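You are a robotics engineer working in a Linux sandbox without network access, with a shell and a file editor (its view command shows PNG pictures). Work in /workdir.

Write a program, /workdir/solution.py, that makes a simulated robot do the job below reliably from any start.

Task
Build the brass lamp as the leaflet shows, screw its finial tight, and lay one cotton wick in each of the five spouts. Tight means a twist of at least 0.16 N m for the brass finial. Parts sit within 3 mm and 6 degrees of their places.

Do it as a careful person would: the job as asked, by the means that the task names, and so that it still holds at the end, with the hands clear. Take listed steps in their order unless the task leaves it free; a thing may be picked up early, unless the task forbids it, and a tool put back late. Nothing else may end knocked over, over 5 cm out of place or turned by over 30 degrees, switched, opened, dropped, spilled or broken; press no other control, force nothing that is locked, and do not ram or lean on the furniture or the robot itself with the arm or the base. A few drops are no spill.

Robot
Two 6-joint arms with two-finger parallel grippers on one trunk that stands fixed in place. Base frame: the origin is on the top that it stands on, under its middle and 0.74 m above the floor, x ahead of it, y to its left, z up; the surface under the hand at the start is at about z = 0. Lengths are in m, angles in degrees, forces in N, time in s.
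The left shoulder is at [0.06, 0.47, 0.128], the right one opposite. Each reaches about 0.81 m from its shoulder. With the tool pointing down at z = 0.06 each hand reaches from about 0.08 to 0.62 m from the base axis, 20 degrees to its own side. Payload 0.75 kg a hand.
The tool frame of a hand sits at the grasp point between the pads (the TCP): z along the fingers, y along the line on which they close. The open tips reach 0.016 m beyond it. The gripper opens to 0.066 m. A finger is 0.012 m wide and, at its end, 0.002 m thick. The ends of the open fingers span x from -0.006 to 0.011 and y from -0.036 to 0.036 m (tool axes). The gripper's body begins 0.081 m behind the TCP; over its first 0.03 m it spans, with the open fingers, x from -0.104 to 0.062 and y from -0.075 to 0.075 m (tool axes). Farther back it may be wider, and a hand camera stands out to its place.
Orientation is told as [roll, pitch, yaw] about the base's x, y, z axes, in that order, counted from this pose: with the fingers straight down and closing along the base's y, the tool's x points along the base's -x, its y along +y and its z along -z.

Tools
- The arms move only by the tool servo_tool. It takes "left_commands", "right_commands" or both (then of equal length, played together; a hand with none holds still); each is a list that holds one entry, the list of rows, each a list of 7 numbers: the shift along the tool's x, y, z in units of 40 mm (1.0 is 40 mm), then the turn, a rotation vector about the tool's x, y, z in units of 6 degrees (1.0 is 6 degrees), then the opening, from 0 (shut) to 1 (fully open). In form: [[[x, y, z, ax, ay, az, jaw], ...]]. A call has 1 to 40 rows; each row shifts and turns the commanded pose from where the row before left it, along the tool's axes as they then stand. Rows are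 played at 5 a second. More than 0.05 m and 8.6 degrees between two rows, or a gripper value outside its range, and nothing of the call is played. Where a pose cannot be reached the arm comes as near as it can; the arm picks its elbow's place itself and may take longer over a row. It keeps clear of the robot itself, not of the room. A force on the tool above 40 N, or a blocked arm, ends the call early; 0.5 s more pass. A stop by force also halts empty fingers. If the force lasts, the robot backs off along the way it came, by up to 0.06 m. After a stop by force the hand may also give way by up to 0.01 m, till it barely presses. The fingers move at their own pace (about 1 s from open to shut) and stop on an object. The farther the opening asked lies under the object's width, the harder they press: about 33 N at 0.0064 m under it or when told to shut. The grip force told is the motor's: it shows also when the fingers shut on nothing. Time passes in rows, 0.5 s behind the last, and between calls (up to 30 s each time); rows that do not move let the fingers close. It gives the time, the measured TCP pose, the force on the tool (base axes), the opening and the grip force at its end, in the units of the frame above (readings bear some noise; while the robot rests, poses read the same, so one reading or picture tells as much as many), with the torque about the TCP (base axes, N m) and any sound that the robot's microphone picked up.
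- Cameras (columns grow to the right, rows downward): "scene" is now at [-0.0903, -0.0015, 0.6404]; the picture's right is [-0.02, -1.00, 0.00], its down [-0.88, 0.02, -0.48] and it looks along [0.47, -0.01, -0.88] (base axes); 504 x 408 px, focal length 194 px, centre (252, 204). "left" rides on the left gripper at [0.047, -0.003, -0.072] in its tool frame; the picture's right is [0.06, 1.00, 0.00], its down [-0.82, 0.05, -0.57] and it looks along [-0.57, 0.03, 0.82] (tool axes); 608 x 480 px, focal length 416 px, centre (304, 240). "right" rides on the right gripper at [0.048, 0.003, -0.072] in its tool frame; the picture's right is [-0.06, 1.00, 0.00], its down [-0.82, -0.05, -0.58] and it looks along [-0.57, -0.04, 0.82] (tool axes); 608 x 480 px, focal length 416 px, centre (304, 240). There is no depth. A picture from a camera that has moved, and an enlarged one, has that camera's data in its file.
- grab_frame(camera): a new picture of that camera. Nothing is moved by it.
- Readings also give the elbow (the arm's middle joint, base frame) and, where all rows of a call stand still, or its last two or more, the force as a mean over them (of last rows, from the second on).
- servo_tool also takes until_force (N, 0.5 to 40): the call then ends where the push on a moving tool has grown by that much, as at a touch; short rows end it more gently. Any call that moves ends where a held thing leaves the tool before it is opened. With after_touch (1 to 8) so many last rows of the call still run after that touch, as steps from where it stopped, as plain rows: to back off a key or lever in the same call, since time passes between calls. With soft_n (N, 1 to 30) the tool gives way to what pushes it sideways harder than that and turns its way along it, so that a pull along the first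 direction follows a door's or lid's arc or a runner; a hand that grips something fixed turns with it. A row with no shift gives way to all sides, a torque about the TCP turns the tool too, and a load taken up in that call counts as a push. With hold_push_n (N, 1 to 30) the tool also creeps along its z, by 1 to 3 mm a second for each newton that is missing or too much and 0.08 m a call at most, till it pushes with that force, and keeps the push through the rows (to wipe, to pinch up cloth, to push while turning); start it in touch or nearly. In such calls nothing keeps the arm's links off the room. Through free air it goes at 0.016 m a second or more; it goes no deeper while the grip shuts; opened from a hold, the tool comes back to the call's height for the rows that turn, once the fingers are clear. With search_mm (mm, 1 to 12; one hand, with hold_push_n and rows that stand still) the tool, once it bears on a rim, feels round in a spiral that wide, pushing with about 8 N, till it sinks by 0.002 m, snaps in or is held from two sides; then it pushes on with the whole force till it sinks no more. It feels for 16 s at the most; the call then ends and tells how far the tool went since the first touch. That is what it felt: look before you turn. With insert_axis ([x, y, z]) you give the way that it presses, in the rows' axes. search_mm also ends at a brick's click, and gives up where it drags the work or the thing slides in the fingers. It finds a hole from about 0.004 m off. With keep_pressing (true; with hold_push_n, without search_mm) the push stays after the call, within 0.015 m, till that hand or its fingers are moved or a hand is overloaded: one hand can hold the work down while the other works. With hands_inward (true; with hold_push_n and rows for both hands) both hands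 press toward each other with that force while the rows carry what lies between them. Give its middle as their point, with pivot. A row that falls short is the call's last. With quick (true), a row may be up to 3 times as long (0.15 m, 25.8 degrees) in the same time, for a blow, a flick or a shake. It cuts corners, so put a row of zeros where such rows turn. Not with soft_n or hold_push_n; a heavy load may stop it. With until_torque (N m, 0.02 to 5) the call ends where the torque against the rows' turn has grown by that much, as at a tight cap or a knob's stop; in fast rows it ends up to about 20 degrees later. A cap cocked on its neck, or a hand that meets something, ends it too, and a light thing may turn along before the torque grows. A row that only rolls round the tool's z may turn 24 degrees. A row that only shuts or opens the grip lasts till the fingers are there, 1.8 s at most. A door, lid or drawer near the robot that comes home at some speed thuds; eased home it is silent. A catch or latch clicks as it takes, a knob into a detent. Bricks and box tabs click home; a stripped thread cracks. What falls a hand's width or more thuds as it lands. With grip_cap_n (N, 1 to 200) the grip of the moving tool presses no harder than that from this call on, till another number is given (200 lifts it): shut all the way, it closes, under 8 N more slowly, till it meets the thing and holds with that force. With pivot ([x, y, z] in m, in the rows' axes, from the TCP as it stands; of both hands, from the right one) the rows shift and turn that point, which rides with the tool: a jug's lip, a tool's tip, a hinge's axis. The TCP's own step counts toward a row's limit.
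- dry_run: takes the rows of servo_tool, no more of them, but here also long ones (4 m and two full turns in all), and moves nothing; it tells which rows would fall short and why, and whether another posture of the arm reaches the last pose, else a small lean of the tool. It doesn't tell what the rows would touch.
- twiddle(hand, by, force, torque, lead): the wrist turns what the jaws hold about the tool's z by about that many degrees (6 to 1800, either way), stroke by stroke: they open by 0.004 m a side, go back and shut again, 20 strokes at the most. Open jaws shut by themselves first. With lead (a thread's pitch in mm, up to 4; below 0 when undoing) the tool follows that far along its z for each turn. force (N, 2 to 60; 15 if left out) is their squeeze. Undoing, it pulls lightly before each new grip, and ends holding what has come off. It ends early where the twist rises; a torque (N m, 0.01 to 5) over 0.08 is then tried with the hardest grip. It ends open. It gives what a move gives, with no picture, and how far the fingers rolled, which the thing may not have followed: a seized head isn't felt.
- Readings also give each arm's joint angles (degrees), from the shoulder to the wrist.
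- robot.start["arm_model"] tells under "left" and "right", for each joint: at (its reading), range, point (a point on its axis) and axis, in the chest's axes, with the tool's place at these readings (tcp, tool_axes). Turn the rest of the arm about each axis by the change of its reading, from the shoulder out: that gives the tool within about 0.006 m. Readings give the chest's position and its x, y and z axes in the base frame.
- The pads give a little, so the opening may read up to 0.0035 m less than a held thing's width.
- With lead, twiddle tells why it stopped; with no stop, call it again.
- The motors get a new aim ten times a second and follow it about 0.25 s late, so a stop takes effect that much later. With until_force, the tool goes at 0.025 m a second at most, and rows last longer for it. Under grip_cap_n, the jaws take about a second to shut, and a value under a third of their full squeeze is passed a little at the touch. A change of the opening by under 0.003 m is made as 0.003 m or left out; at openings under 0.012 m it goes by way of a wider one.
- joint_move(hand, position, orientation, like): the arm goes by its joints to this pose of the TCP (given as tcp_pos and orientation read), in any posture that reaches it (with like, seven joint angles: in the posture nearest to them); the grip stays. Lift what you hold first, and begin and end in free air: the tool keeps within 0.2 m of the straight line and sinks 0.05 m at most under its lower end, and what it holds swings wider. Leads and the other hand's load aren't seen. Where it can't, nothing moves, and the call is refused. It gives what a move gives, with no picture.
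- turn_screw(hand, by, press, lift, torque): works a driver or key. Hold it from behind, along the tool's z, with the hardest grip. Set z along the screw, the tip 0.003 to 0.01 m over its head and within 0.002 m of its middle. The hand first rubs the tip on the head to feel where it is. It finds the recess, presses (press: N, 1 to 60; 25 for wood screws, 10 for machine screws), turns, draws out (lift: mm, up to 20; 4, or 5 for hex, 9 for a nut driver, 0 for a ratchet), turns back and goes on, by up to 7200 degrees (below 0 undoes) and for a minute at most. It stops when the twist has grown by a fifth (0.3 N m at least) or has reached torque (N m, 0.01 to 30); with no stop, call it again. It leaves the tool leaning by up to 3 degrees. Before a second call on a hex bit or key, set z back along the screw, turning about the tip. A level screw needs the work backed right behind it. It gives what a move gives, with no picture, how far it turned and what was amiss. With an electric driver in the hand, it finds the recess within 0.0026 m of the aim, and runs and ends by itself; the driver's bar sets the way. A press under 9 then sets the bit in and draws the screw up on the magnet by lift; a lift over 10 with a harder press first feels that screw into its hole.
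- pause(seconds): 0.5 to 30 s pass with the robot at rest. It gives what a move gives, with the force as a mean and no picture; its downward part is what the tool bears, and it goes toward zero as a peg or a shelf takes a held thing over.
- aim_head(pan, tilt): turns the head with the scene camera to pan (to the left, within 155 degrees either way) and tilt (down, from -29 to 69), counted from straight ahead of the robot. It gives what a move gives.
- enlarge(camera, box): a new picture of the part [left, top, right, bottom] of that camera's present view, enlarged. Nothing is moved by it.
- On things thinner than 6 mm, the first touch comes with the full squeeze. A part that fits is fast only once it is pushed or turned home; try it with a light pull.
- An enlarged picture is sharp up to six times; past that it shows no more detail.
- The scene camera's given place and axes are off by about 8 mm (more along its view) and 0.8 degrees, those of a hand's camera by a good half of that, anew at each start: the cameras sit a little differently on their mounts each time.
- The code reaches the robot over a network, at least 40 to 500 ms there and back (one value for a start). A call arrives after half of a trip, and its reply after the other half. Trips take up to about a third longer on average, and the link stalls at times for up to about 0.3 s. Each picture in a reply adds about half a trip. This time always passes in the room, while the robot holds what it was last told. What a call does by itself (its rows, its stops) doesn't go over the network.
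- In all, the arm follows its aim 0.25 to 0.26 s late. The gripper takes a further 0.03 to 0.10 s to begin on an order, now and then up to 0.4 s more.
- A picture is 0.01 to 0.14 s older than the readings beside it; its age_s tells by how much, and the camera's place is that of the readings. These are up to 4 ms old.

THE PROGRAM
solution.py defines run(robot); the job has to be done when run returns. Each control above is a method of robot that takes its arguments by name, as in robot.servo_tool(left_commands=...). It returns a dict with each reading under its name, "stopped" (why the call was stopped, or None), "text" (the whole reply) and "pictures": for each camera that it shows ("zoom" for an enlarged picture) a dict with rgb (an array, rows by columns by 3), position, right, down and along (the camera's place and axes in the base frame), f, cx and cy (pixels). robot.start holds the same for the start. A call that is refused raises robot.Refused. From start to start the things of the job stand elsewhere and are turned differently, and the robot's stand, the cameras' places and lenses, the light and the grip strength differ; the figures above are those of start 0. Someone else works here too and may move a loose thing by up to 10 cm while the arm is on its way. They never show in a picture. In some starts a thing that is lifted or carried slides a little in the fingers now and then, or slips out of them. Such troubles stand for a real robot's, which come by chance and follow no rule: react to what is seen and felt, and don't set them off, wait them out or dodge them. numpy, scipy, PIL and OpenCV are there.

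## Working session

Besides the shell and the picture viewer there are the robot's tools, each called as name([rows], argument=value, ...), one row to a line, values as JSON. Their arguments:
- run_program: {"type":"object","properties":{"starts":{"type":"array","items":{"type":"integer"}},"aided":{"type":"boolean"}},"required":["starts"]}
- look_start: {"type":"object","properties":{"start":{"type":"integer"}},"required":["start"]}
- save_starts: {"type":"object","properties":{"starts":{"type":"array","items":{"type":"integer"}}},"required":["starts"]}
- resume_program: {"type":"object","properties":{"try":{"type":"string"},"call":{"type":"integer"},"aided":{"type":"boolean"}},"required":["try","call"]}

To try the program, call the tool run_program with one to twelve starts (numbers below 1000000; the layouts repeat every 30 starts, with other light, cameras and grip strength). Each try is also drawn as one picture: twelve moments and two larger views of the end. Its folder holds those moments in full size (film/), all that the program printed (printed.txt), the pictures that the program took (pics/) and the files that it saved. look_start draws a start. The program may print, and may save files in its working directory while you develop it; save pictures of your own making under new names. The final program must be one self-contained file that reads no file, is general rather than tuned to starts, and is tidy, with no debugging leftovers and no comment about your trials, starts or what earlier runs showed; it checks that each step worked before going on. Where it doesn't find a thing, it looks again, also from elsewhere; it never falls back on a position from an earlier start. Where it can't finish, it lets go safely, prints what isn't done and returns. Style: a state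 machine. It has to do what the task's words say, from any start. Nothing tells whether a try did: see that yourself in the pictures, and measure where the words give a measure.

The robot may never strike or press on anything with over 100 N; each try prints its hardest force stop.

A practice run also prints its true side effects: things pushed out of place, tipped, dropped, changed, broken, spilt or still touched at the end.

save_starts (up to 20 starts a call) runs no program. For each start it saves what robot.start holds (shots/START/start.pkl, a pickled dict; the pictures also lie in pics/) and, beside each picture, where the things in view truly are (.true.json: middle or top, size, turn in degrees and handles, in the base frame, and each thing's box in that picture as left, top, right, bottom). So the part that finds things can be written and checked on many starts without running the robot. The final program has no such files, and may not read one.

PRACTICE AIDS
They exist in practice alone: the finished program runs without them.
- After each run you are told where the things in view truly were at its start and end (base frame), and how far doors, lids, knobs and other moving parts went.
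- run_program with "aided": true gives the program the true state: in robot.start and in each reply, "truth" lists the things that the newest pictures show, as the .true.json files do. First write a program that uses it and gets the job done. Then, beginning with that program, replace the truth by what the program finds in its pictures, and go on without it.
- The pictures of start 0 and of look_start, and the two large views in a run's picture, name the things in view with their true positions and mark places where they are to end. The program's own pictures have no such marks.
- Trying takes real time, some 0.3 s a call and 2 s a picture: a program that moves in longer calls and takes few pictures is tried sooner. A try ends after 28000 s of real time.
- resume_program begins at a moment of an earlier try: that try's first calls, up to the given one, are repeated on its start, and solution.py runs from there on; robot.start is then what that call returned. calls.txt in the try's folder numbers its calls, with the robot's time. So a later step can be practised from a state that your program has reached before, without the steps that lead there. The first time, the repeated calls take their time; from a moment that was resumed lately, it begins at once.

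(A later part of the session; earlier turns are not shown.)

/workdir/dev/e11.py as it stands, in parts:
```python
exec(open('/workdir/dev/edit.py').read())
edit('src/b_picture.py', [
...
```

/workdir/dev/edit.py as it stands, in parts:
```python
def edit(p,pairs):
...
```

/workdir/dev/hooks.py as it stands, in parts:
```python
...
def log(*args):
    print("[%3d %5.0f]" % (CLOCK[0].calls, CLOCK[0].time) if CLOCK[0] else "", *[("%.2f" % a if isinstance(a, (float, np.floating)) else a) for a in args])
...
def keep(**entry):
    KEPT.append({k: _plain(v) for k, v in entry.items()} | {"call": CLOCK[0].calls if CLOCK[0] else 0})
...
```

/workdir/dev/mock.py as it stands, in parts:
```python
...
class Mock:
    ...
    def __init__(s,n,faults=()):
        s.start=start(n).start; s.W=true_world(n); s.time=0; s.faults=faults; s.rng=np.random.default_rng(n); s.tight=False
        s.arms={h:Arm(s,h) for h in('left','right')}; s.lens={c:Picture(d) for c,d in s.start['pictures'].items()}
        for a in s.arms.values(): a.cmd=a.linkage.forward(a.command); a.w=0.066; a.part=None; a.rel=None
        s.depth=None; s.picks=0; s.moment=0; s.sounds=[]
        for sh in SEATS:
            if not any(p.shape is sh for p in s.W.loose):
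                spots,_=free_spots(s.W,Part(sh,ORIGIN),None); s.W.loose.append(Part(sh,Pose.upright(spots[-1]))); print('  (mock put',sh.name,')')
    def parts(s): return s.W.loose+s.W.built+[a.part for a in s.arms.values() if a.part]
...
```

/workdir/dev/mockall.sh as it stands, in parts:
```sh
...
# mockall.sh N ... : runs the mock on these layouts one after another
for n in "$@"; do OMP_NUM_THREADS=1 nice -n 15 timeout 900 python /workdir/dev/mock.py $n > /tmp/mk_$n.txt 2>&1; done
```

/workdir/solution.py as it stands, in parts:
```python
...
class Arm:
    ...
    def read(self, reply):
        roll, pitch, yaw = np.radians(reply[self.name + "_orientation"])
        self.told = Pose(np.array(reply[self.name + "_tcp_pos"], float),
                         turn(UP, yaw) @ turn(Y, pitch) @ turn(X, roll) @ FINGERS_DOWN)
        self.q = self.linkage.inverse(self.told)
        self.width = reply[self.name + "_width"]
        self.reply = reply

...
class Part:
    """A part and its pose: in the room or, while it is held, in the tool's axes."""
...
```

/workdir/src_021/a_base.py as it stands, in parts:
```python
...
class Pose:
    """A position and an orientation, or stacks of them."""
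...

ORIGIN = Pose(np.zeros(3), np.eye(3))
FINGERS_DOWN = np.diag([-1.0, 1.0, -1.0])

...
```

```bash
cd /workdir; cat src/i_job.py
```

```text
# ---------------------------------------------------------------------------- the job

class Estimate:
    """The uncertainty of a level offset or lean that is seen from one side at a time."""

    def __init__(self, doubt, noise):
        self.covariance, self.noise = np.diag([doubt, doubt, 0]) ** 2, noise

    def correction(self, aside, surprise):
        """What to add, when the value along aside was seen to be greater than thought by surprise."""
        gain = self.covariance @ aside / (aside @ self.covariance @ aside + self.noise ** 2)
        self.covariance = self.covariance - np.outer(gain, aside) @ self.covariance
        return gain * surprise

    def age(self):
        self.covariance = self.covariance + np.diag([1, 1, 0]) * (2 * self.noise) ** 2

    def worst(self):
        """The direction in which it is least known, and the doubt that way."""
        values, vectors = np.linalg.eigh(self.covariance)
        return vectors[:, 2] * np.sign(vectors[:, 2] @ heading(1.0)), math.sqrt(values[2])


class Job(Rig):
    """The state machine. Each state does one step, checks it and returns the next state."""
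    PATIENCE, INSPECTIONS, TIME_LIMIT = 7, 5, 2700
    HOVER = 5 * MM
    # Depths under the rod's tip at which a piece is checked on its way down.
    DEPTHS = np.array([6.5, 17.5, 29, 41, 55, 75, 100, 125, 150, 175, 200]) * MM
    # The finial seats after about six turns: it runs freely till the first angle and is home by the second.
    FREE_TURN, FULL_TURN, SHORT_STROKE = 1980 * DEG, 2700 * DEG, 45 * DEG

    def __init__(self, robot):
        super().__init__(robot)
        self.plan = self.placing = self.offset = self.lean = self.missing = None
        self.setbacks = self.detours = self.inspections = 0
        self.stroke, self.turned, self.twists = None, 0.0, []
        self.screwed = self.tight = self.dish_found = self.inspected = False

    def run(self, state):
        while state:
            snap(self, state.__name__)  # dev
            try:
                state = state()
            except (Setback, self.robot.Refused, ValueError) as setback:
                print("Setback:", setback)
                if isinstance(setback, ValueError): print(traceback.format_exc())  # dev
                self.setbacks += 1
                state = self.recover if self.setbacks < self.PATIENCE + 4 else None
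        self.report()

    @property
    def hopeless(self):
        time = max(arm.reply["time"] for arm in self.arms.values())
        return self.setbacks >= self.PATIENCE or time > self.TIME_LIMIT

    def note_progress(self):
        self.setbacks = self.detours = 0
        for arm in self.arms.values():
            arm.shunned.clear()

    def forget_heights(self):
        """What an arm has learnt about the rod's height holds only for the posture it had."""
        for arm in self.arms.values():
            arm.bias = flat(arm.bias)

    def finish(self):
        if self.world:
            self.clear_hands()
        return None

    def report(self):
        world = self.world
        undone = [f"the {shape.name} isn't on the lamp" for shape in SEATS
                  if not (world and world.placed(shape))]
        if not self.tight:
            undone.append("the finial wasn't felt to be tight")
        empty = len(world.empty_seats()) if world and world.placed(DISH) else 5
        if empty:
            undone.append(f"{empty} of the spouts have no wick in place")
        elif not self.inspected:
            undone.append("the wicks aren't checked")
        print("Not done: " + "; ".join(undone) + "." if undone else "The lamp is built.")

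    # -------- getting to know the room

    def orient(self):
        """Finds the board and takes the hands out of the head camera's view."""
        self.world = World(self.find_board())
        for arm in self.arms.values():
            inward = unit(flat(arm.linkage.shoulder - arm.pose.p))
            arm.jump(arm.joints(arm.pose.shifted(0.025 * UP + 0.04 * inward)))
            self.park(arm)
        self.world = World(self.find_board())
        return self.survey

    def survey(self):
        """Finds the foot and all loose parts from the head."""
        world = self.world
        self.clear_hands()
        pictures = [self.look("scene", world.board.at([-0.03, y, BOARD_TOP]), 0.17) for y in (0, 0.18, -0.18)]
        self.find_foot(pictures[0])
        world.loose = [part for part in world.loose if part.in_dish]
        for shapes in ([DISH], [shape for shape in SEATS if shape is not DISH]):
            world.loose += recognise(pictures, [shape for shape in shapes if not world.placed(shape)], world,
                                     world.parts)
        for picture in pictures:
            self.note_wicks(picture)
        wicks = [part.middle for part in world.loose if part.shape is WICK]
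        if world.rails is None and wicks:
            world.rails = flat(world.on_board(np.median(wicks, 0)))
        for part in [world.foot] + world.loose:  # dev
            log("  ", part.shape.name, part.middle / MM, angle_between(part.pose.axis, UP) / DEG, part.score)  # dev
        return self.calibrate_arms

    def find_foot(self, picture):
        world = self.world
        if world.foot:
            screen = np.vstack([moved_balls(part.pose, part.shape.balls()) for part in world.built]
                               or np.zeros((1, 4)))
            prior = spread(np.array([10, 10, 0.3]) * MM, 0.2 * DEG)
            fit = fit_part(FOOT.outline, picture, world.foot.pose, prior, 12 * MM, screen)
            log("foot again", fit.support, fit.count, (fit.pose.p - world.foot.pose.p) / MM)  # dev
            if fit.support > 0.5:
                return world.move_lamp(fit.pose.p)
        found = recognise([picture], [FOOT], world)
        if not found:
            raise Setback("the lamp's foot isn't in sight")
        world.move_lamp(found[0].pose.p)

    def note_wicks(self, picture):
        for wick in find_wicks(picture, self.world):
            if all(norm(wick.middle - part.middle) > 0.008 for part in self.world.loose):
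                self.world.loose.append(wick)

    def calibrate_arms(self):
        for arm in self.arms.values():
            if not arm.calibrated:
                self.calibrate(arm)
                self.park(arm)
        self.world.stand = np.mean([arm.calibration.shift for arm in self.arms.values()], 0)
        self.room = 0.02
        return self.choose

    def search(self):
        """Looks for the missing part with the hands' cameras, all over the work area."""
        world, shape = self.world, self.missing
        for arm in self.arms.values():
            for x, y in ((0.05, 0.18), (-0.1, 0.2), (-0.16, 0.05), (0.1, 0.03), (0, 0.34)):
                goal = plan_view(world, arm, world.board.at([x, y * arm.side, 0]), (-25, -10), (0.26, 0.32))
                if goal is None:
                    continue
                arm.jaw = FULL_OPENING
                self.travel(arm, goal)
                picture = self.look(arm.name)
                if shape is WICK:
                    self.note_wicks(picture)
                else:
                    world.loose += recognise([picture], [shape], world, world.parts)
                if any(part.shape is shape for part in world.loose):
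                    return self.choose
            self.park(arm)
        if world.doubtful:
            print(f"The {shape.name} is nowhere else, so it is taken to be on the rod.")
            world.confirm()
            return self.choose
        self.setbacks += 2
        raise Setback(f"the {shape.name} is nowhere to be seen")

    # -------- choosing the next step

    def choose(self):
        """Finds the leaflet's next step and plans it."""
        world = self.world
        if self.hopeless:
            return self.finish
        shape = next((shape for shape in SEATS if not world.placed(shape)), WICK)
        parts = sorted((part for part in world.loose if part.shape is shape),
                       key=lambda part: (part.middle[2] < BOARD_TOP, -part.middle[1]))
        if shape is WICK:
            if not self.screwed:
                return self.reach_finial
            if not self.dish_found:
                return self.find_dish
            if not world.empty_seats() or not (parts or self.inspected):
                return self.inspect
        if not parts:
            self.missing = shape
            return self.search
        world.doubtful = None
        if shape is not WICK:
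            self.forget_heights()
        ways = {WICK: self.wick_ways, FINIAL: self.finial_ways}.get(shape, self.piece_ways)
        for self.plan, self.placing in itertools.chain(ways(*parts), self.clearing_ways(parts[0])):
            if self.plan:
                log("plan", shape.name, self.placing.__name__, self.plan.arm.name, self.plan.cost, "tilt", angle_between(self.plan.grip.axis, -UP) / DEG, "goal", (self.plan.goal.p - world.rod(SEATS.get(shape, 0))) / MM, np.degrees(self.plan.arm.joints(self.plan.start @ self.plan.grip)).round(), np.degrees(self.plan.arm.joints(self.plan.goal @ self.plan.grip)).round())  # dev
                return self.pick
        raise Setback(f"neither hand can take the {shape.name}")

    def piece_ways(self, part):
        """Straight to the rod, or else first to a place from which that can be done."""
        arms = self.arms.values()
        if part.shape is DISH and part.pose.axis[2] < 0:
            yield plan_rolling(self.world, arms, part), self.roll_over
        yield plan_threading(self.world, arms, part), self.thread
        yield plan_standing(self.world, arms, part), self.set_down
        yield plan_laying(self.world, arms, part), self.set_down

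    def clearing_ways(self, part):
        """Moves a loose brass part that lies so close that it may be in the fingers' way."""
        world, arms = self.world, self.arms.values()
        surface = part.pose.apply(part.shape.rings().reshape(-1, 3))
        gaps = {other: other.shape.distance(other.pose.inverse().apply(surface)).min()
                for other in world.loose if other is not part and other.shape is not WICK}
        for other in sorted(gaps, key=gaps.get):
            if gaps[other] < 0.04:
                yield plan_standing(world, arms, other), self.set_down
                yield plan_laying(world, arms, other), self.set_down

    def finial_ways(self, part):
        arms = self.arms.values()
        strokes = plan_strokes(self.world, arms, [part])
        for self.stroke in strokes[:4]:
            yield plan_screwing(self.world, self.stroke, part), self.start_finial
        for stroke in strokes[:1]:
            yield plan_standing(self.world, arms, part, stroke.arm), self.set_down
            yield plan_laying(self.world, arms, part, stroke.arm), self.set_down

    def wick_ways(self, *wicks):
        """A wick that lies amiss goes to the nearest spout; else the spouts are filled from the left."""
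        world, arms = self.world, self.arms.values()
        for wick in wicks:
            if wick.in_dish:
                seat = min(world.empty_seats(), key=lambda seat: norm(seat.at(WICK.middle) - wick.middle))
                yield plan_wick(world, arms, wick, seat), self.lay_wick
        wicks = [wick for wick in wicks if not wick.in_dish]
        seat = max(world.empty_seats(),
                   key=lambda seat: norm(seat.at(WICK.middle) - self.arms["right"].linkage.shoulder))
        for wick in wicks:
            yield plan_wick(world, arms, wick, seat), self.lay_wick
        taker = min(arms, key=lambda arm: norm(seat.at(WICK.middle) - arm.linkage.shoulder))
        for wick in wicks:
            yield plan_laying(world, arms, wick, taker), self.set_down

    # -------- taking and putting

    def pick(self):
        """Has a last look at the part from close by and grips it."""
        plan, world = self.plan, self.world
        arm, part, shape = plan.arm, plan.part, plan.part.shape
        part.pose, rolling = plan.start, self.placing == self.roll_over
        arm.jaw = min(plan.opening, FULL_OPENING)
        self.travel(arm, arm.joints(backed_off(part.pose @ plan.grip)))
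        part.pose = self.look_closely(arm, part)
        grasp, change = part.pose @ plan.grip, part.pose.minus(plan.start)
        if not part.in_dish and (norm(change[:3]) > 12 * MM or norm(change[3:]) > 10 * DEG):
            print(f"The {shape.name} lies otherwise than planned for.")
            self.setbacks += 1
            return self.choose
        arm.glide(backed_off(grasp, 0.012), still=1)
        if arm.settle(grasp, np.array([1.6, 1.6, 1.2 if shape is WICK else 1.6]) * MM) > 3.5 * MM:
            arm.shunned.append(arm.q)
            raise Setback(f"the fingers don't get round the {shape.name}")
        if (shape is WICK or rolling) and self.tip_gap(arm) < 2.8 * MM:
            arm.glide(arm.pose.shifted(-(self.tip_gap(arm) + 2 * MM) * UP), 0.003, still=1, touching=True)
            log("touched down", self.tip_gap(arm) / MM)  # dev
            part.pose = part.pose.shifted(self.tip_gap(arm) * UP)
        arm.set_jaw(0.0, grip_cap_n=22 if rolling else shape.squeeze)
        log("closed", arm.width / MM, plan.width / MM, arm.reply[arm.name + "_grip_force"])  # dev
        world.loose.remove(part)
        off_centre = arm.pose.inverse().at(grasp.at(FINGERTIP)) * Y
        arm.held = Part(shape, (arm.pose.inverse() @ part.pose).shifted(-off_centre))
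        self.check_grip(arm)
        return self.placing if rolling else self.lift

    def lift(self):
        arm = self.plan.arm
        width = arm.width
        arm.glide(arm.pose.shifted(0.04 * UP))
        if not self.check_load(arm) and abs(arm.width - width) > 1 * MM:
            raise Setback(f"the {arm.held.shape.name} has moved in the fingers")
        return self.placing

    def tip_gap(self, arm):
        """How high the fingertips are above the ground."""
        tips = arm.pose.apply(FINGERTIP + np.outer([-0.5, 0.5], arm.width * Y))
        return np.min(tips[:, 2] - self.world.ground_height(tips)) - 4 * MM * abs(arm.pose.R[2, 0])

    def look_closely(self, arm, part):
        """The pose of a loose part as this hand's camera finds it."""
        shape = part.shape
        if part.in_dish:
            self.sight_dish(arm, self.look(arm.name), part.middle)
            return part.pose.shifted(arm.bias)
        picture = self.look(arm.name, part.middle, max(shape.radius, shape.height / 2) + 0.015)
        if shape is WICK:
            for wick in find_wicks(picture, self.world):
                log("close look", (wick.middle - part.middle) / MM, angle_between(wick.pose.axis, part.pose.axis) / DEG)  # dev
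                axis = wick.pose.axis * np.sign(wick.pose.axis @ part.pose.axis)
                if norm(wick.middle - part.middle) < 0.01 and angle_between(axis, part.pose.axis) < 15 * DEG:
                    axes = swing(part.pose.axis, axis) @ part.pose.R
                    return Pose(wick.middle - axes @ WICK.middle, axes)
< truncated lines 303-568 >
...f.swung(arm, tool)
        count = math.ceil(abs(end - start) / (step or self.stroke.step) + 1)
        pace = np.minimum(np.minimum(np.arange(count) + 0.5, count - np.arange(count) - 0.5), 1)
        angles = start + (end - start) * np.cumsum(pace) / pace.sum()
        arm.follow(arm.joints(self.about_rod(arm, tool, angles)), quick=True, **options)

    def tell(self, arm, text):  # dev
        log("  ", text, ((arm.load_pose.p if arm.held else arm.pose.at(FINGERTIP)) - self.world.rod(ROD_TOP) - arm.bias) / MM, arm.reply[arm.name + "_contact_force"], arm.reply[arm.name + "_moment"], "w %.1f" % (arm.width / MM), true_of(arm.reply, "finial"), true_of(arm.reply, "foot"))  # dev
  # dev
    def take_thread(self, arm):
        """Presses the finial on the rod, turns it on and tells whether it then resists a light pull."""
        arm.glide(self.over_rod(arm, THREAD_START - 2 * MM), 0.003, still=1, touching=True)
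        self.tell(arm, "pressed")  # dev
        for _ in range(3):
            if not self.wiggle(arm):
                break
        pressed = self.over_rod(arm, arm.load_height - 2.5 * MM)
        self.swing_round(arm, pressed, -self.stroke.half, touching=True)
        self.tell(arm, "turned on")  # dev
        seated = arm.pose
        arm.glide(seated.shifted(5 * MM * UP), 0.002, still=1, touching=True)
        self.tell(arm, "pulled")  # dev
        self.check_grip(arm)
        if arm.pose.p[2] < seated.p[2] + 2 * MM:
            arm.bias = arm.bias + (arm.load_height - THREAD_START + PITCH / 2) * UP
            arm.glide(seated, 0.003, touching=True)
            return True
        self.lift_to(arm, ROD_TOP + 0.012)
        self.swing_round(arm, pressed.shifted((arm.pose.p - pressed.p) * UP), 0, still=1)
        self.check_load(arm)
        return False

    def start_finial(self):
        """Sets the finial on the rod's tip and turns it till the thread holds it."""
        world, arm, half = self.world, self.plan.arm, self.stroke.half
        sweep = self.about_rod(arm, self.plan.goal @ self.plan.grip, np.linspace(-half, half, 9))
        self.present(arm)
        for _ in range(4):
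            self.line_up(arm, [sweep[k] for k in range(9)])
            if self.take_thread(arm):
                break
        else:
            raise Setback("the finial doesn't take the thread")
        world.built.append(Part(FINIAL, Pose.upright(world.rod(THREAD_START))))
        arm.held, self.turned = None, half
        arm.set_jaw(2 * FINIAL.radius + FINIAL.play, 2)
        self.note_progress()
        return self.screw

    def reach_finial(self):
        """Brings an open hand round the finial that sits on the rod."""
        world, finial = self.world, self.world.placed(FINIAL)
        for self.stroke in plan_strokes(world, self.arms.values(), [finial]):
            arm = self.stroke.arm
            self.park(self.other(arm))
            arm.jaw, self.twists = FULL_OPENING, []
            self.travel(arm, arm.joints(self.stroke.tool(finial.pose.p + arm.bias)), 0.02)
            self.sight_finial(arm)
            arm.set_jaw(2 * FINIAL.radius + FINIAL.play)
            return self.screw
        raise Setback("neither hand can turn the finial")

    def sight_finial(self, arm):
        """Follows the lamp, which may creep while the finial is turned, by this hand's view of it."""
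        world, finial = self.world, self.world.placed(FINIAL)
        picture = self.look(arm.name, finial.middle + arm.bias, 0.04)
        pose = finial.pose.shifted(arm.bias)
        fit = fit_part(FINIAL.stacked_outline, picture, pose, spread(np.array([2, 2, 0.7]) * MM, 0.3 * DEG),
                       4 * MM, self.hand_screen(arm))
        log("  finial seen", fit.support, fit.count, (fit.pose.p - pose.p) / MM, "z %.1f" % (finial.pose.p[2] / MM), world.rod(0) / MM)  # dev
        keep(picture=picture, shape=FINIAL.name, pose=pose, fit=fit.pose, screen=self.hand_screen(arm), kind="finial")  # dev
        if fit.support > 0.35:
            world.move_lamp(world.foot.pose.p + 0.6 * (fit.pose.p - pose.p))

    def twist_has_risen(self):
        """Whether the last short strokes met clearly more twist than the free ones before them."""
        excess = np.array(self.twists[:1:-1]) - np.median(self.twists[:3])
        return np.sum(excess * np.cumprod(excess > 0.05)) > 0.25

    def screw(self):
        """One stroke: the open fingers swing back, shut on the finial and turn it on.

        Near the seat the strokes are short and alike, so that a rise in their twist stands out.
        """
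        world, stroke = self.world, self.stroke
        arm, finial = stroke.arm, world.placed(FINIAL)
        near = self.turned > self.FREE_TURN - self.SHORT_STROKE
        half = min(stroke.half, (self.SHORT_STROKE if near else self.FREE_TURN - self.turned) / 2)
        self.sight_finial(arm)
        tool = stroke.tool(finial.pose.p + arm.bias)
        self.swing_round(arm, tool, half, still=1)
        arm.set_jaw(0.0)
        self.tell(arm, "closed")  # dev
        if abs(arm.width - 2 * FINIAL.radius) > 4 * MM:
            raise Setback("the finial isn't between the fingers")
        try:
            self.swing_round(arm, tool, -half, 10 * DEG if near else None, touching=True)
        finally:
            self.turned += half - self.swung(arm, tool)
        self.tell(arm, "turned %.0f" % (self.turned / DEG))  # dev
        if near:
            self.twists.append(arm.reply[arm.name + "_moment"][2])
            self.tight = self.twist_has_risen()
        height = THREAD_START - PITCH * self.turned / (2 * math.pi)
        finial.pose = Pose.upright(world.rod(max(height, SEATS[FINIAL])))
        self.screwed = self.tight or self.turned > self.FULL_TURN
        arm.set_jaw(FULL_OPENING if self.screwed else 2 * FINIAL.radius + FINIAL.play, 2)
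        if not self.screwed:
            return self.screw
        log("twists", self.twists, self.tight)  # dev
        self.draw_back(arm, 0.06)
        self.note_progress()
        return self.choose

    # -------- the wicks

    def find_dish(self):
        """Finds from the head where the lamp stands now and how the dish is turned on it."""
        world, dish = self.world, self.world.placed(DISH)
        self.clear_hands()
        self.forget_heights()
        self.find_foot(self.look("scene", world.foot.middle, 0.12))
        picture = self.look("scene", dish.middle + 0.015 * UP, 0.085)
        prior = spread(np.array([3, 3, 2]) * MM, np.array([0.7, 0.7, 5]) * DEG)
        fits = [fit_part(DISH.outline, picture, dish.pose @ Pose.upright(np.zeros(3), yaw * DEG), prior,
                         4 * MM, self.finial_screen()) for yaw in range(-36, 36, 6)]
        fit = max(fits, key=lambda fit: fit.support)
        log("dish from the head", np.array([f.support for f in fits]), fit.pose.minus(dish.pose)[:3] / MM, fit.pose.minus(dish.pose)[3:] / DEG)  # dev
        keep(picture=picture, shape=DISH.name, pose=dish.pose, fit=fit.pose, kind="headdish")  # dev
        if fit.support < 0.35:
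            raise Setback("the dish isn't seen well enough")
        dish.pose = Pose(dish.pose.p, swing(fit.pose.axis, UP) @ fit.pose.R)
        self.dish_found = True
        return self.choose

    def finial_screen(self):
        return moved_balls(self.world.placed(FINIAL).pose, FINIAL.balls())

    def fit_dish(self, arm, picture, shift, yaw):
        """The dish in a hand's picture, thought to be that near its expected place and turn."""
        pose = self.world.placed(DISH).pose.shifted(arm.bias)
        prior = spread(shift * np.array([1, 1, 0.6]), np.array([0.4 * DEG, 0.4 * DEG, yaw]))
        screen = np.vstack([self.hand_screen(arm), self.finial_screen()])
        fit = fit_part(DISH.bowl_outline, picture, pose, prior, 2 * shift, screen)
        log("dish", fit.support, fit.count, fit.pose.minus(pose)[:3] / MM, fit.pose.minus(pose)[3:] / DEG, arm.bias / MM)  # dev
        keep(picture=picture, shape=DISH.name, pose=pose, fit=fit.pose, screen=screen, kind="dish", wick=arm.held and arm.load_pose)  # dev
        return fit

    def sight_dish(self, arm, picture, point):
        """Corrects where this arm finds a point of the dish by its camera's view of the rim."""
        fit = self.fit_dish(arm, picture, 1.5 * MM, 1 * DEG)
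        shift = (fit.pose @ self.world.placed(DISH).pose.inverse()).at(point) - point - arm.bias
        if fit.support > 0.4 and fit.count > 12 and norm(shift) < 6 * MM:
            arm.bias = arm.bias + shift

    def lay_wick(self):
        """Lines the held wick up with its spout and lets it go just above it."""
        plan, world, arm = self.plan, self.world, self.plan.arm
        self.carry(arm, (plan.goal @ plan.grip).shifted(0.04 * UP + arm.bias))
        picture = self.look(arm.name)
        self.sight_dish(arm, picture, plan.goal.at(WICK.middle))
        fit = fit_held_wick(picture, arm.load_pose, self.finial_screen())
        log("held wick", fit.support, fit.count, (fit.pose.p - arm.load_pose.p) @ fit.pose.R / MM)  # dev
        if fit.count >= 14 and fit.support > 0.45 + norm(fit.pose.p - arm.load_pose.p) / 0.015:
            arm.held.pose = arm.pose.inverse() @ fit.pose
        tool = plan.goal.shifted(arm.bias) @ arm.held.pose.inverse()
        if (arm.settle(tool.shifted(8 * MM * UP), 2 * MM, tries=5) > 5 * MM
                or arm.settle(tool, np.array([0.9, 0.9, 1.2]) * MM) > 4 * MM):
            raise Setback("the wick doesn't get into its spout")
        self.check_grip(arm)
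        self.look(arm.name)  # dev
        world.built.append(Part(WICK, plan.goal))
        self.inspected = False
        self.let_go(arm)
        self.note_progress()
        return self.choose

    def view_wicks(self):
        """The wicks in the dish as a hand sees them from above, trying the other hand if some are missing."""
        world, dish = self.world, self.world.placed(DISH)
        views = [(arm, plan_view(world, arm, dish.middle, (-40, -35, -30), (0.25, 0.27), 0.0))
                 for arm in self.arms.values()]
        best = None
        for arm, goal in sorted((view for view in views if view[1] is not None),
                                key=lambda view: posture_cost(*view)):
            self.park(self.other(arm))
            arm.jaw = FULL_OPENING
            self.travel(arm, goal)
            picture = self.look(arm.name, dish.middle + arm.bias, 0.085)
            fit = self.fit_dish(arm, picture, 4 * MM, 3 * DEG)
            if fit.support > 0.4:
                wicks = [Part(WICK, dish.pose @ pose) for pose in wicks_in_dish(picture, fit.pose)]
                best = max(wicks, best or [], key=len)
                if len(best) >= 5:
                    break
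        if best is None:
            raise Setback("the dish isn't seen from above")
        return best

    def inspect(self):
        """Checks that each wick lies in its spout; those that don't count as loose again."""
        world = self.world
        self.inspections += 1
        wicks, seats = self.view_wicks(), world.placed(DISH).pose @ WICK_SEATS
        world.built = [part for part in world.built if part.shape is not WICK]
        world.loose = [part for part in world.loose if not part.in_dish]
        for wick in wicks:
            seat = seats[np.argmin(norm(seats.at(WICK.middle) - wick.middle))]
            log("  wick off", (wick.middle - seat.at(WICK.middle)) @ seat.R / MM, angle_between(wick.pose.axis, seat.axis) / DEG)  # dev
            fits = (norm(wick.middle - seat.at(WICK.middle)) < 2.25 * MM
                    and angle_between(wick.pose.axis, seat.axis) < 4.5 * DEG)
            (world.built if fits else world.loose).append(wick)
        self.inspected = True
        if not world.empty_seats() or self.inspections >= self.INSPECTIONS:
            return self.finish
        return self.choose if len(wicks) >= 5 else self.survey

    # -------- setbacks

    def recover(self):
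        """Gets the hands empty and clear, and starts again from a new look."""
        world = self.world
        self.dish_found = self.inspected = False
        for arm in self.arms.values():
            arm.read(self.robot.pause(seconds=0.5))
            if arm.held and arm.width < 1.5 * MM:
                self.note_loss(arm)
            arm.regain_track()
            if not arm.held and arm.jaw == 0:
                arm.set_jaw(min(arm.width + 0.014, FULL_OPENING), 2)
            if world and not arm.held and world.gaps(arm_balls(arm, arm.q, arm.width)).min() < 0.015:
                self.draw_back(arm, 0.04)
        if any(arm.held for arm in self.arms.values()):
            return self.put_back if self.setbacks < self.PATIENCE + 2 else self.lower_load
        if self.hopeless:
            return self.finish
        if not world:
            return self.orient
        world.loose = [part for part in world.loose if not part.in_dish]
        return self.check_rod if world.doubtful else self.survey

    def on_rod_line(self, arm):
        return norm(flat(arm.load_pose.p - self.world.rod(0))) < 0.015

    def note_loss(self, arm):
        """The held part has slipped out; over the rod it may have slid down it."""
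        shape = arm.held.shape
        if self.on_rod_line(arm) and shape is not WICK:
            axes = swing(arm.load_pose.axis, UP) @ arm.load_pose.R
            height = THREAD_START if shape is FINIAL else SEATS[shape]
            self.world.doubtful = Part(shape, Pose(self.world.rod(height), axes))
        arm.held = None

    def put_back(self):
        """Takes the held part off the rod and back to where it came from."""
        plan, world, arm = self.plan, self.world, self.plan.arm
        if self.on_rod_line(arm) and arm.load_height < ROD_TOP + 0.015:
            arm.glide(arm.pose.shifted((ROD_TOP + 0.02 - arm.load_height) * UP), 0.006, touching=True)
        arm.shunned.append(arm.joints(plan.goal @ plan.grip))
        tool = plan.part.pose @ plan.grip
        if norm(arm.pose.p - tool.p) > 0.05:
            self.travel(arm, arm.joints(tool.shifted(0.04 * UP)), 0.03)
        surface = (tool @ arm.held.pose).apply(arm.held.shape.rings().reshape(-1, 3))
        arm.glide(tool.shifted(max(-world.ground_distance(surface).min(), 0) * UP), 0.005, touching=True)
        self.let_go(arm)
        return self.recover

    def lower_load(self):
        """As a last resort, lowers the held part till something is about to touch, and lets it go."""
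        arm = self.plan.arm
        path = arm.joints(arm.pose.shifted(-np.outer(np.arange(0.003, 0.4, 0.003), UP)))
        path = path[np.cumprod(arm.linkage.allows(path)) > 0]
        if len(path):
            gaps = self.world.gaps(arm_balls(arm, path, arm.width, arm.held)).min((0, 2))
            path = path[np.cumprod(gaps > -arm.held.shape.radius / 4) > 0]
        if len(path):
            arm.follow(arm.timed(path, 0.008), touching=True)
        self.let_go(arm)
        return self.recover


def run(robot):
    job = Job(robot)
    job.run(job.orient)
```

```bash
cd /workdir; python - <<'E'
exec(open('/workdir/dev/edit.py').read())
edit('src/a_base.py', [("ORIGIN = Pose(np.zeros(3), np.eye(3))\n","")])
edit('dev/mock.py', [("Part(sh,ORIGIN)","Part(sh,Pose(np.zeros(3),np.eye(3)))")])
E
grep -n ORIGIN dev/*.py | head -3
python dev/build.py final; awk 'length>110' solution.py | head; python - <<'E'
import ast,re
s=open('/workdir/solution.py').read()
t=ast.parse(s)
names={}
for n in ast.walk(t):
    if isinstance(n,(ast.FunctionDef,ast.ClassDef)): names[n.name]=n.lineno
for n in t.body:
    if isinstance(n,ast.Assign):
        for x in ast.walk(n.targets[0]):
            if isinstance(x,ast.Name): names[x.id]=n.lineno
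for k,l in names.items():
    if len(re.findall(r'\b'+k+r'\b',s))<2 and not k.startswith('__'): print('unused',k,l)
print(re.findall(r'\n\n\n\n',s).__len__(), [l for l in s.splitlines() if 'log(' in l or 'keep(' in l])
E
python dev/build.py; OMP_NUM_THREADS=1 timeout 500 python dev/mock.py 17 2>&1 | tail -5
```

```text
2800 lines
0 ['    return np.log((rgb[..., 0] + 6) / (rgb[..., 1] + 6))', '    return np.log((rgb[..., 1] + 6) / (rgb[..., 2] + 6))', '        logs = np.log(strip + 12)', '    strip = ndimage.uniform_filter1d(np.log(picture.sample(picture.project(points)) + 12), 8, axis=0)']
2924 lines
[491   845]   wick off [-0.16  0.98 -1.41] 0.35
[491   845] STATE finish
The lamp is built.
[492   849] STATE end
RESULT 17 built 14 tight True loose [] time 849 cpu 81 calls 492
```

run_program(starts=[76,77,78,80,81,83,84,85,86,87,88,89])

```text
start 76: the program ran to its end; ended at 834 s after 436 calls; force stops 0; side effects: none; picture: runs/028_start76/film.png
truly, at the start (base frame, m): brass lamp foot middle [0.277, 0.028, 0.12], turned 90.0 degrees; brass bell piece middle [0.308, 0.236, 0.028], turned 84.0 degrees; brass large collar middle [0.124, 0.044, 0.018], turned -47.0 degrees; brass vase piece middle [0.315, 0.144, 0.035], turned -57.0 degrees; brass small collar middle [0.196, 0.279, 0.018], turned -32.0 degrees; brass stem bead middle [0.134, 0.253, 0.022], turned -63.0 degrees; brass flared piece middle [0.227, 0.134, 0.025], turned 80.0 degrees; brass top sleeve middle [0.143, -0.022, 0.021], turned 83.0 degrees; brass oil dish middle [0.305, -0.157, 0.025], turned -80.0 degrees; cotton wick middle [0.167, -0.147, 0.023], turned 0.0 degrees; cotton wick middle [0.167, -0.182, 0.023], turned 0.0 degrees; brass finial middle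 [0.142, 0.107, 0.024], turned -53.0 degrees; brass lamp leaflet middle [0.523, 0.058, 0.133], turned -92.0 degrees; red work board middle [0.252, 0.028, 0.01], turned -90.0 degrees; orange t-shirt middle [0.53, -0.401, 0.036], its own corners (two of the hem, then the upper outer ends) [[0.609, -0.397, 0.005], [0.537, -0.405, 0.005], [0.481, -0.303, 0.005], [0.585, -0.478, 0.005]], the middle of its top edge [0.446, -0.378, 0.009], 20% lying open; laundry tub middle [0.533, -0.392, 0.035], turned -90.0 degrees
truly, at the end (base frame, m): brass lamp foot middle [0.277, 0.028, 0.12], turned 90.0 degrees; brass bell piece middle [0.278, 0.028, 0.06], turned 64.0 degrees; brass large collar middle [0.277, 0.028, 0.081], turned -49.0 degrees; brass vase piece middle [0.277, 0.028, 0.109], turned -76.0 degrees; brass small collar middle [0.277, 0.028, 0.137], turned -12.0 degrees; brass top sleeve middle [0.277, 0.028, 0.209], turned 107.0 degrees; brass oil dish middle [0.28, 0.025, 0.2], turned -35.0 degrees; cotton wick middle [0.313, 0.056, 0.208], turned 37.0 degrees; cotton wick middle [0.263, 0.072, 0.208], turned -72.0 degrees; cotton wick middle [0.314, 0.002, 0.208], turned -36.0 degrees; cotton wick middle [0.231, 0.029, 0.208], turned 0.0 degrees; cotton wick middle [0.264, -0.015, 0.208], turned -107.0 degrees; brass finial middle [0.277, 0.028, 0.249], turned -48.0 degrees; orange t-shirt middle [0.53, -0.401, 0.036], its own corners (two of the hem, then the upper outer ends) [[0.609, -0.397, 0.005], [0.537, -0.405, 0.005], [0.481, -0.303, 0.005], [0.585, -0.478, 0.005]], the middle of its top edge [0.446, -0.378, 0.009], 20% lying open; laundry tub middle [0.533, -0.392, 0.035], turned -90.0 degrees; shallow tiffin tin middle [0.282, -0.672, 0.023], turned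 90.0 degrees
6.  91. -83.]
[387   735] STATE pick
[389   742] close look [ 1.55  1.48 -0.  ] 179.95
[391   746]      settle [-0.3  -0.2  -0.21]
[392   748] closed 5.90 6.40 17.10
[392   748] STATE lift
[393   749] STATE lay_wick
[396   758] dish 0.47 113 [-0.11  1.73 -1.25] [-0.02 -0.86  0.57] [ 0.02 -1.05  0.  ]
[396   758] held wick 0.58 14 [ 0.27  0.01 -1.09]
[397   760]      settle [ 0.15 -1.07  1.69]
[398   762]      settle [ 1.08  0.93 -0.25]
[399   763]      settle [-0.71 -0.34  0.17]
[402   766] STATE choose
[402   766] plan wick lay_wick right 2.50 tilt 80.00 goal [-20.    -0.13 203.9 ] [ 76.   1. 130. -11.  47. -93.] [  69.   29.   51.    5.   91. -107.]
[402   766] STATE pick
[404   770] close look [ -0.31 -33.58   0.  ] 0.17
[404   770] close look [ 0.59  1.71 -0.  ] 0.08
[406   773]      settle [ 0.24 -1.09 -0.44]
[407   775] closed 5.90 6.40 27.50
[407   775] STATE lift
[408   777] STATE lay_wick
[410   781] dish 0.71 104 [-0.78 -0.22 -0.1 ] [ 0.24 -0.24  0.04] [-0.14  1.06 -0.68]
[410   781] held wick 0.53 14 [-0.11  0.   -0.66]
[411   784]      settle [-0.63  0.11  2.02]
[412   785]      settle [-0.35 -0.44 -0.79]
[413   786]      settle [ 0.25 -0.23  1.32]
[414   788]      settle [-0.8  -0.38  1.45]
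[415   789]      settle [ 0.55 -0.39  0.82]
[418   792] STATE choose
[418   792] plan wick lay_wick right 1.81 tilt 75.00 goal [ -6.06 -19.06 203.9 ] [  58.    1.  130.   17.   57. -128.] [65. 27. 53.  2. 94. -4.]
[418   792] STATE pick
[420   795] close look [ 1.39  1.82 -0.  ] 179.84
[422   799]      settle [-0.13 -0.6  -0.34]
[423   801] closed 5.90 6.40 27.10
[423   801] STATE lift
[424   803] STATE lay_wick
[426   808] dish 0.71 123 [ 0.88 -0.56  0.89] [-0.    0.02  0.06] [-1.01  0.73 -0.98]
[426   808] held wick 0.59 14 [-0.47 -0.02 -0.81]
[427   810]      settle [-0.13 -0.26  1.52]
[428   812]      settle [-0.07 -0.83  0.64]
[429   813]      settle [-0.17  0.4   0.23]
[432   816] STATE choose
[432   816] STATE inspect
[435   826] dish 0.90 289 [ 0.52  0.27 -0.7 ] [ 0.12 -0.52  0.08] [-1.61  0.5   0.58]
[435   826]   wick score 0.92
[435   826]   wick score 0.86
[435   826]   wick score 0.79
[435   826]   wick score 0.75
[435   826]   wick score 0.74
[435   826]   wick off [-0.08 -1.5   0.52] 0.20
[435   826]   wick off [ 0.01 -0.59  1.13] 0.20
[435   826]   wick off [-0.03  0.61  0.81] 0.20
[435   826]   wick off [-0.16 -0.78 -0.29] 1.52
[435   826]   wick off [-0.16 -0.03 -0.77] 0.35
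[435   826] STATE finish
The lamp is built.
[436   834] STATE end

start 77: the program ran to its end; ended at 870 s after 453 calls; force stops 0; side effects: none; picture: runs/028_start77/film.png
truly, at the start (base frame, m): brass lamp foot middle [0.277, 0.078, 0.12], turned 90.0 degrees; brass bell piece middle [0.377, 0.354, 0.028], turned 60.0 degrees; brass large collar middle [0.164, 0.176, 0.018], turned -98.0 degrees; brass vase piece middle [0.343, 0.182, 0.035], turned 126.0 degrees; brass small collar middle [0.132, 0.317, 0.018], turned -145.0 degrees; brass stem bead middle [0.202, 0.281, 0.022], turned 31.0 degrees; brass flared piece middle [0.173, 0.022, 0.025], turned -96.0 degrees; brass top sleeve middle [0.092, 0.004, 0.011], turned -83.0 degrees; brass oil dish middle [0.305, -0.087, 0.025], turned -179.0 degrees; cotton wick middle [0.167, -0.027, 0.023], turned 0.0 degrees; cotton wick middle [0.167, -0.062, 0.023], turned 0.0 degrees; cotton wick middle [0.167, -0.097, 0.023], turned 0.0 degrees; cotton wick middle [0.167, -0.132, 0.023], turned 0.0 degrees; cotton wick middle [0.167, -0.167, 0.023], turned 0.0 degrees; brass finial middle [0.089, 0.025, 0.014], turned -93.0 degrees; brass lamp leaflet middle [0.509, 0.038, 0.133], turned -90.0 degrees
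truly, at the end (base frame, m): brass lamp foot middle [0.278, 0.077, 0.12], turned 89.0 degrees; brass bell piece middle [0.278, 0.077, 0.06], turned 54.0 degrees; brass large collar middle [0.279, 0.077, 0.081], turned -68.0 degrees; brass vase piece middle [0.278, 0.077, 0.109], turned 108.0 degrees; brass small collar middle [0.278, 0.076, 0.137], turned 135.0 degrees; brass top sleeve middle [0.278, 0.076, 0.209], turned -3.0 degrees; brass oil dish middle [0.274, 0.075, 0.2], turned -150.0 degrees; cotton wick middle [0.298, 0.119, 0.208], turned 66.0 degrees; cotton wick middle [0.244, 0.108, 0.208], turned -42.0 degrees; cotton wick middle [0.324, 0.073, 0.208], turned -6.0 degrees; cotton wick middle [0.238, 0.055, 0.208], turned 30.0 degrees; cotton wick middle [0.288, 0.033, 0.208], turned -79.0 degrees; brass finial middle [0.278, 0.077, 0.249], turned -118.0 degrees; orange t-shirt middle [0.53, -0.351, 0.036], its own corners (two of the hem, then the upper outer ends) [[0.609, -0.347, 0.005], [0.537, -0.355, 0.005], [0.481, -0.253, 0.005], [0.585, -0.428, 0.005]], the middle of its top edge [0.446, -0.328, 0.009], 20% lying open; laundry tub middle [0.533, -0.342, 0.035], turned -90.0 degrees
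05   767] close look [  0.49 -33.52   0.  ] 179.68
[405   767] close look [-0.5   1.24  0.  ] 179.91
[407   771]      settle [-0.52  0.42 -1.35]
[408   772]      settle [ 0.66 -3.49  4.58]
[409   773]      settle [ 0.23 -0.54  0.16]
[410   775] closed 6.00 6.40 17.60
[410   775] STATE lift
[411   777] STATE lay_wick
[413   783] dish 0.71 111 [-0.3  -0.02 -1.34] [ 0.14 -0.34 -0.08] [-0.11  1.01 -0.3 ]
[413   783] held wick 0.33 14 [-0.29 -0.01  9.98]
[414   785]      settle [-0.41 -0.69  0.81]
[415   787]      settle [ 0.28 -0.6   2.3 ]
[416   788]      settle [-0.43  0.38  1.8 ]
[417   789]      settle [-0.41  0.44  1.61]
[418   790]      settle [-0.01 -0.29  1.61]
[421   794] STATE choose
[421   794] plan wick lay_wick left 3.90 tilt 75.00 goal [-17.29 -10.06 203.9 ] [-84.  52.  45.  14.  72.  89.] [-69.  20.  65.   4.  96.  81.]
[421   794] STATE pick
[423   802] close look [ 0.63  1.04 -0.  ] 1.12
[425   806]      settle [ 1.29  0.35 -0.26]
[426   808] closed 6.00 6.40 17.00
[426   808] STATE lift
[427   810] STATE lay_wick
[429   813] dish 0.87 118 [1.01 0.27 0.63] [ 0.24 -0.31 -0.36] [-0.54  0.88 -1.39]
[429   813] held wick 0.29 14 [-0.   -0.    0.67]
[430   816]      settle [-0.49  0.33  1.66]
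[431   817]      settle [-0.26  0.01  1.46]
[432   818]      settle [-0.08 -0.02  1.15]
[435   822] STATE choose
[435   822] plan wick lay_wick right 4.91 tilt 70.00 goal [  4.22 -19.55 203.9 ] [  62.   11.  118.   18.   62. -129.] [ 71.  27.  56. -12.  77. -35.]
[435   822] STATE pick
[437   829] close look [ 1.39 -0.16 -0.  ] 179.97
[439   833]      settle [-1.41 -0.49  0.31]
[440   835] closed 6.00 6.40 25.20
[440   835] STATE lift
[441   836] STATE lay_wick
[444   846] dish 0.59 112 [1.13 0.08 0.45] [ 0.15 -0.59 -0.26] [-0.72  0.38  0.  ]
[444   846] held wick 0.34 14 [ 0.3  -0.01 -2.17]
[445   848]      settle [-0.44  0.33  1.56]
[446   850]      settle [ 0.76 -0.26 -0.04]
[449   853] STATE choose
[449   853] STATE inspect
[452   863] dish 0.94 284 [-0.51 -0.72 -0.06] [ 0.2  -0.38 -0.45] [ 0.22  1.31 -1.07]
[452   863]   wick score 0.89
[452   863]   wick score 0.88
[452   863]   wick score 0.88
[452   863]   wick score 0.74
[452   863]   wick score 0.72
[452   863]   wick off [-0.11 -0.9   0.34] 0.20
[452   863]   wick off [-0.08  0.67  0.5 ] 0.20
[452   863]   wick off [-0.13  0.28  0.19] 0.20
[452   863]   wick off [-0.11  0.89  0.34] 1.49
[452   863]   wick off [-0.08 -1.    0.52] 0.20
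[452   863] STATE finish
The lamp is built.
[453   870] STATE end

start 78: the program ran to its end; ended at 999 s after 459 calls; force stops 0; side effects: none; picture: runs/028_start78/film.png
truly, at the start (base frame, m): brass lamp foot middle [0.327, -0.072, 0.12], turned 90.0 degrees; brass bell piece middle [0.411, 0.203, 0.028], turned -87.0 degrees; brass large collar middle [0.212, 0.068, 0.018], turned 90.0 degrees; brass vase piece middle [0.407, 0.071, 0.035], turned -82.0 degrees; brass small collar middle [0.245, 0.152, 0.018], turned -122.0 degrees; brass stem bead middle [0.186, 0.177, 0.022], turned -60.0 degrees; brass flared piece middle [0.13, -0.047, 0.016], turned 110.0 degrees; brass top sleeve middle [0.207, -0.072, 0.021], turned 90.0 degrees; brass oil dish middle [0.355, -0.257, 0.025], turned -80.0 degrees; cotton wick middle [0.217, -0.247, 0.023], turned 0.0 degrees; cotton wick middle [0.217, -0.282, 0.023], turned 0.0 degrees; cotton wick middle [0.217, -0.317, 0.023], turned 0.0 degrees; brass finial middle [0.151, -0.161, 0.018], turned 88.0 degrees; red work board middle [0.302, -0.072, 0.01], turned -90.0 degrees; brass lamp leaflet middle [0.573, -0.021, 0.133], turned -90.0 degrees; orange t-shirt middle [0.58, -0.501, 0.036], its own corners (two of the hem, then the upper outer ends) [[0.659, -0.497, 0.005], [0.587, -0.505, 0.005], [0.531, -0.403, 0.005], [0.635, -0.578, 0.005]], the middle of its top edge [0.496, -0.478, 0.009], 20% lying open
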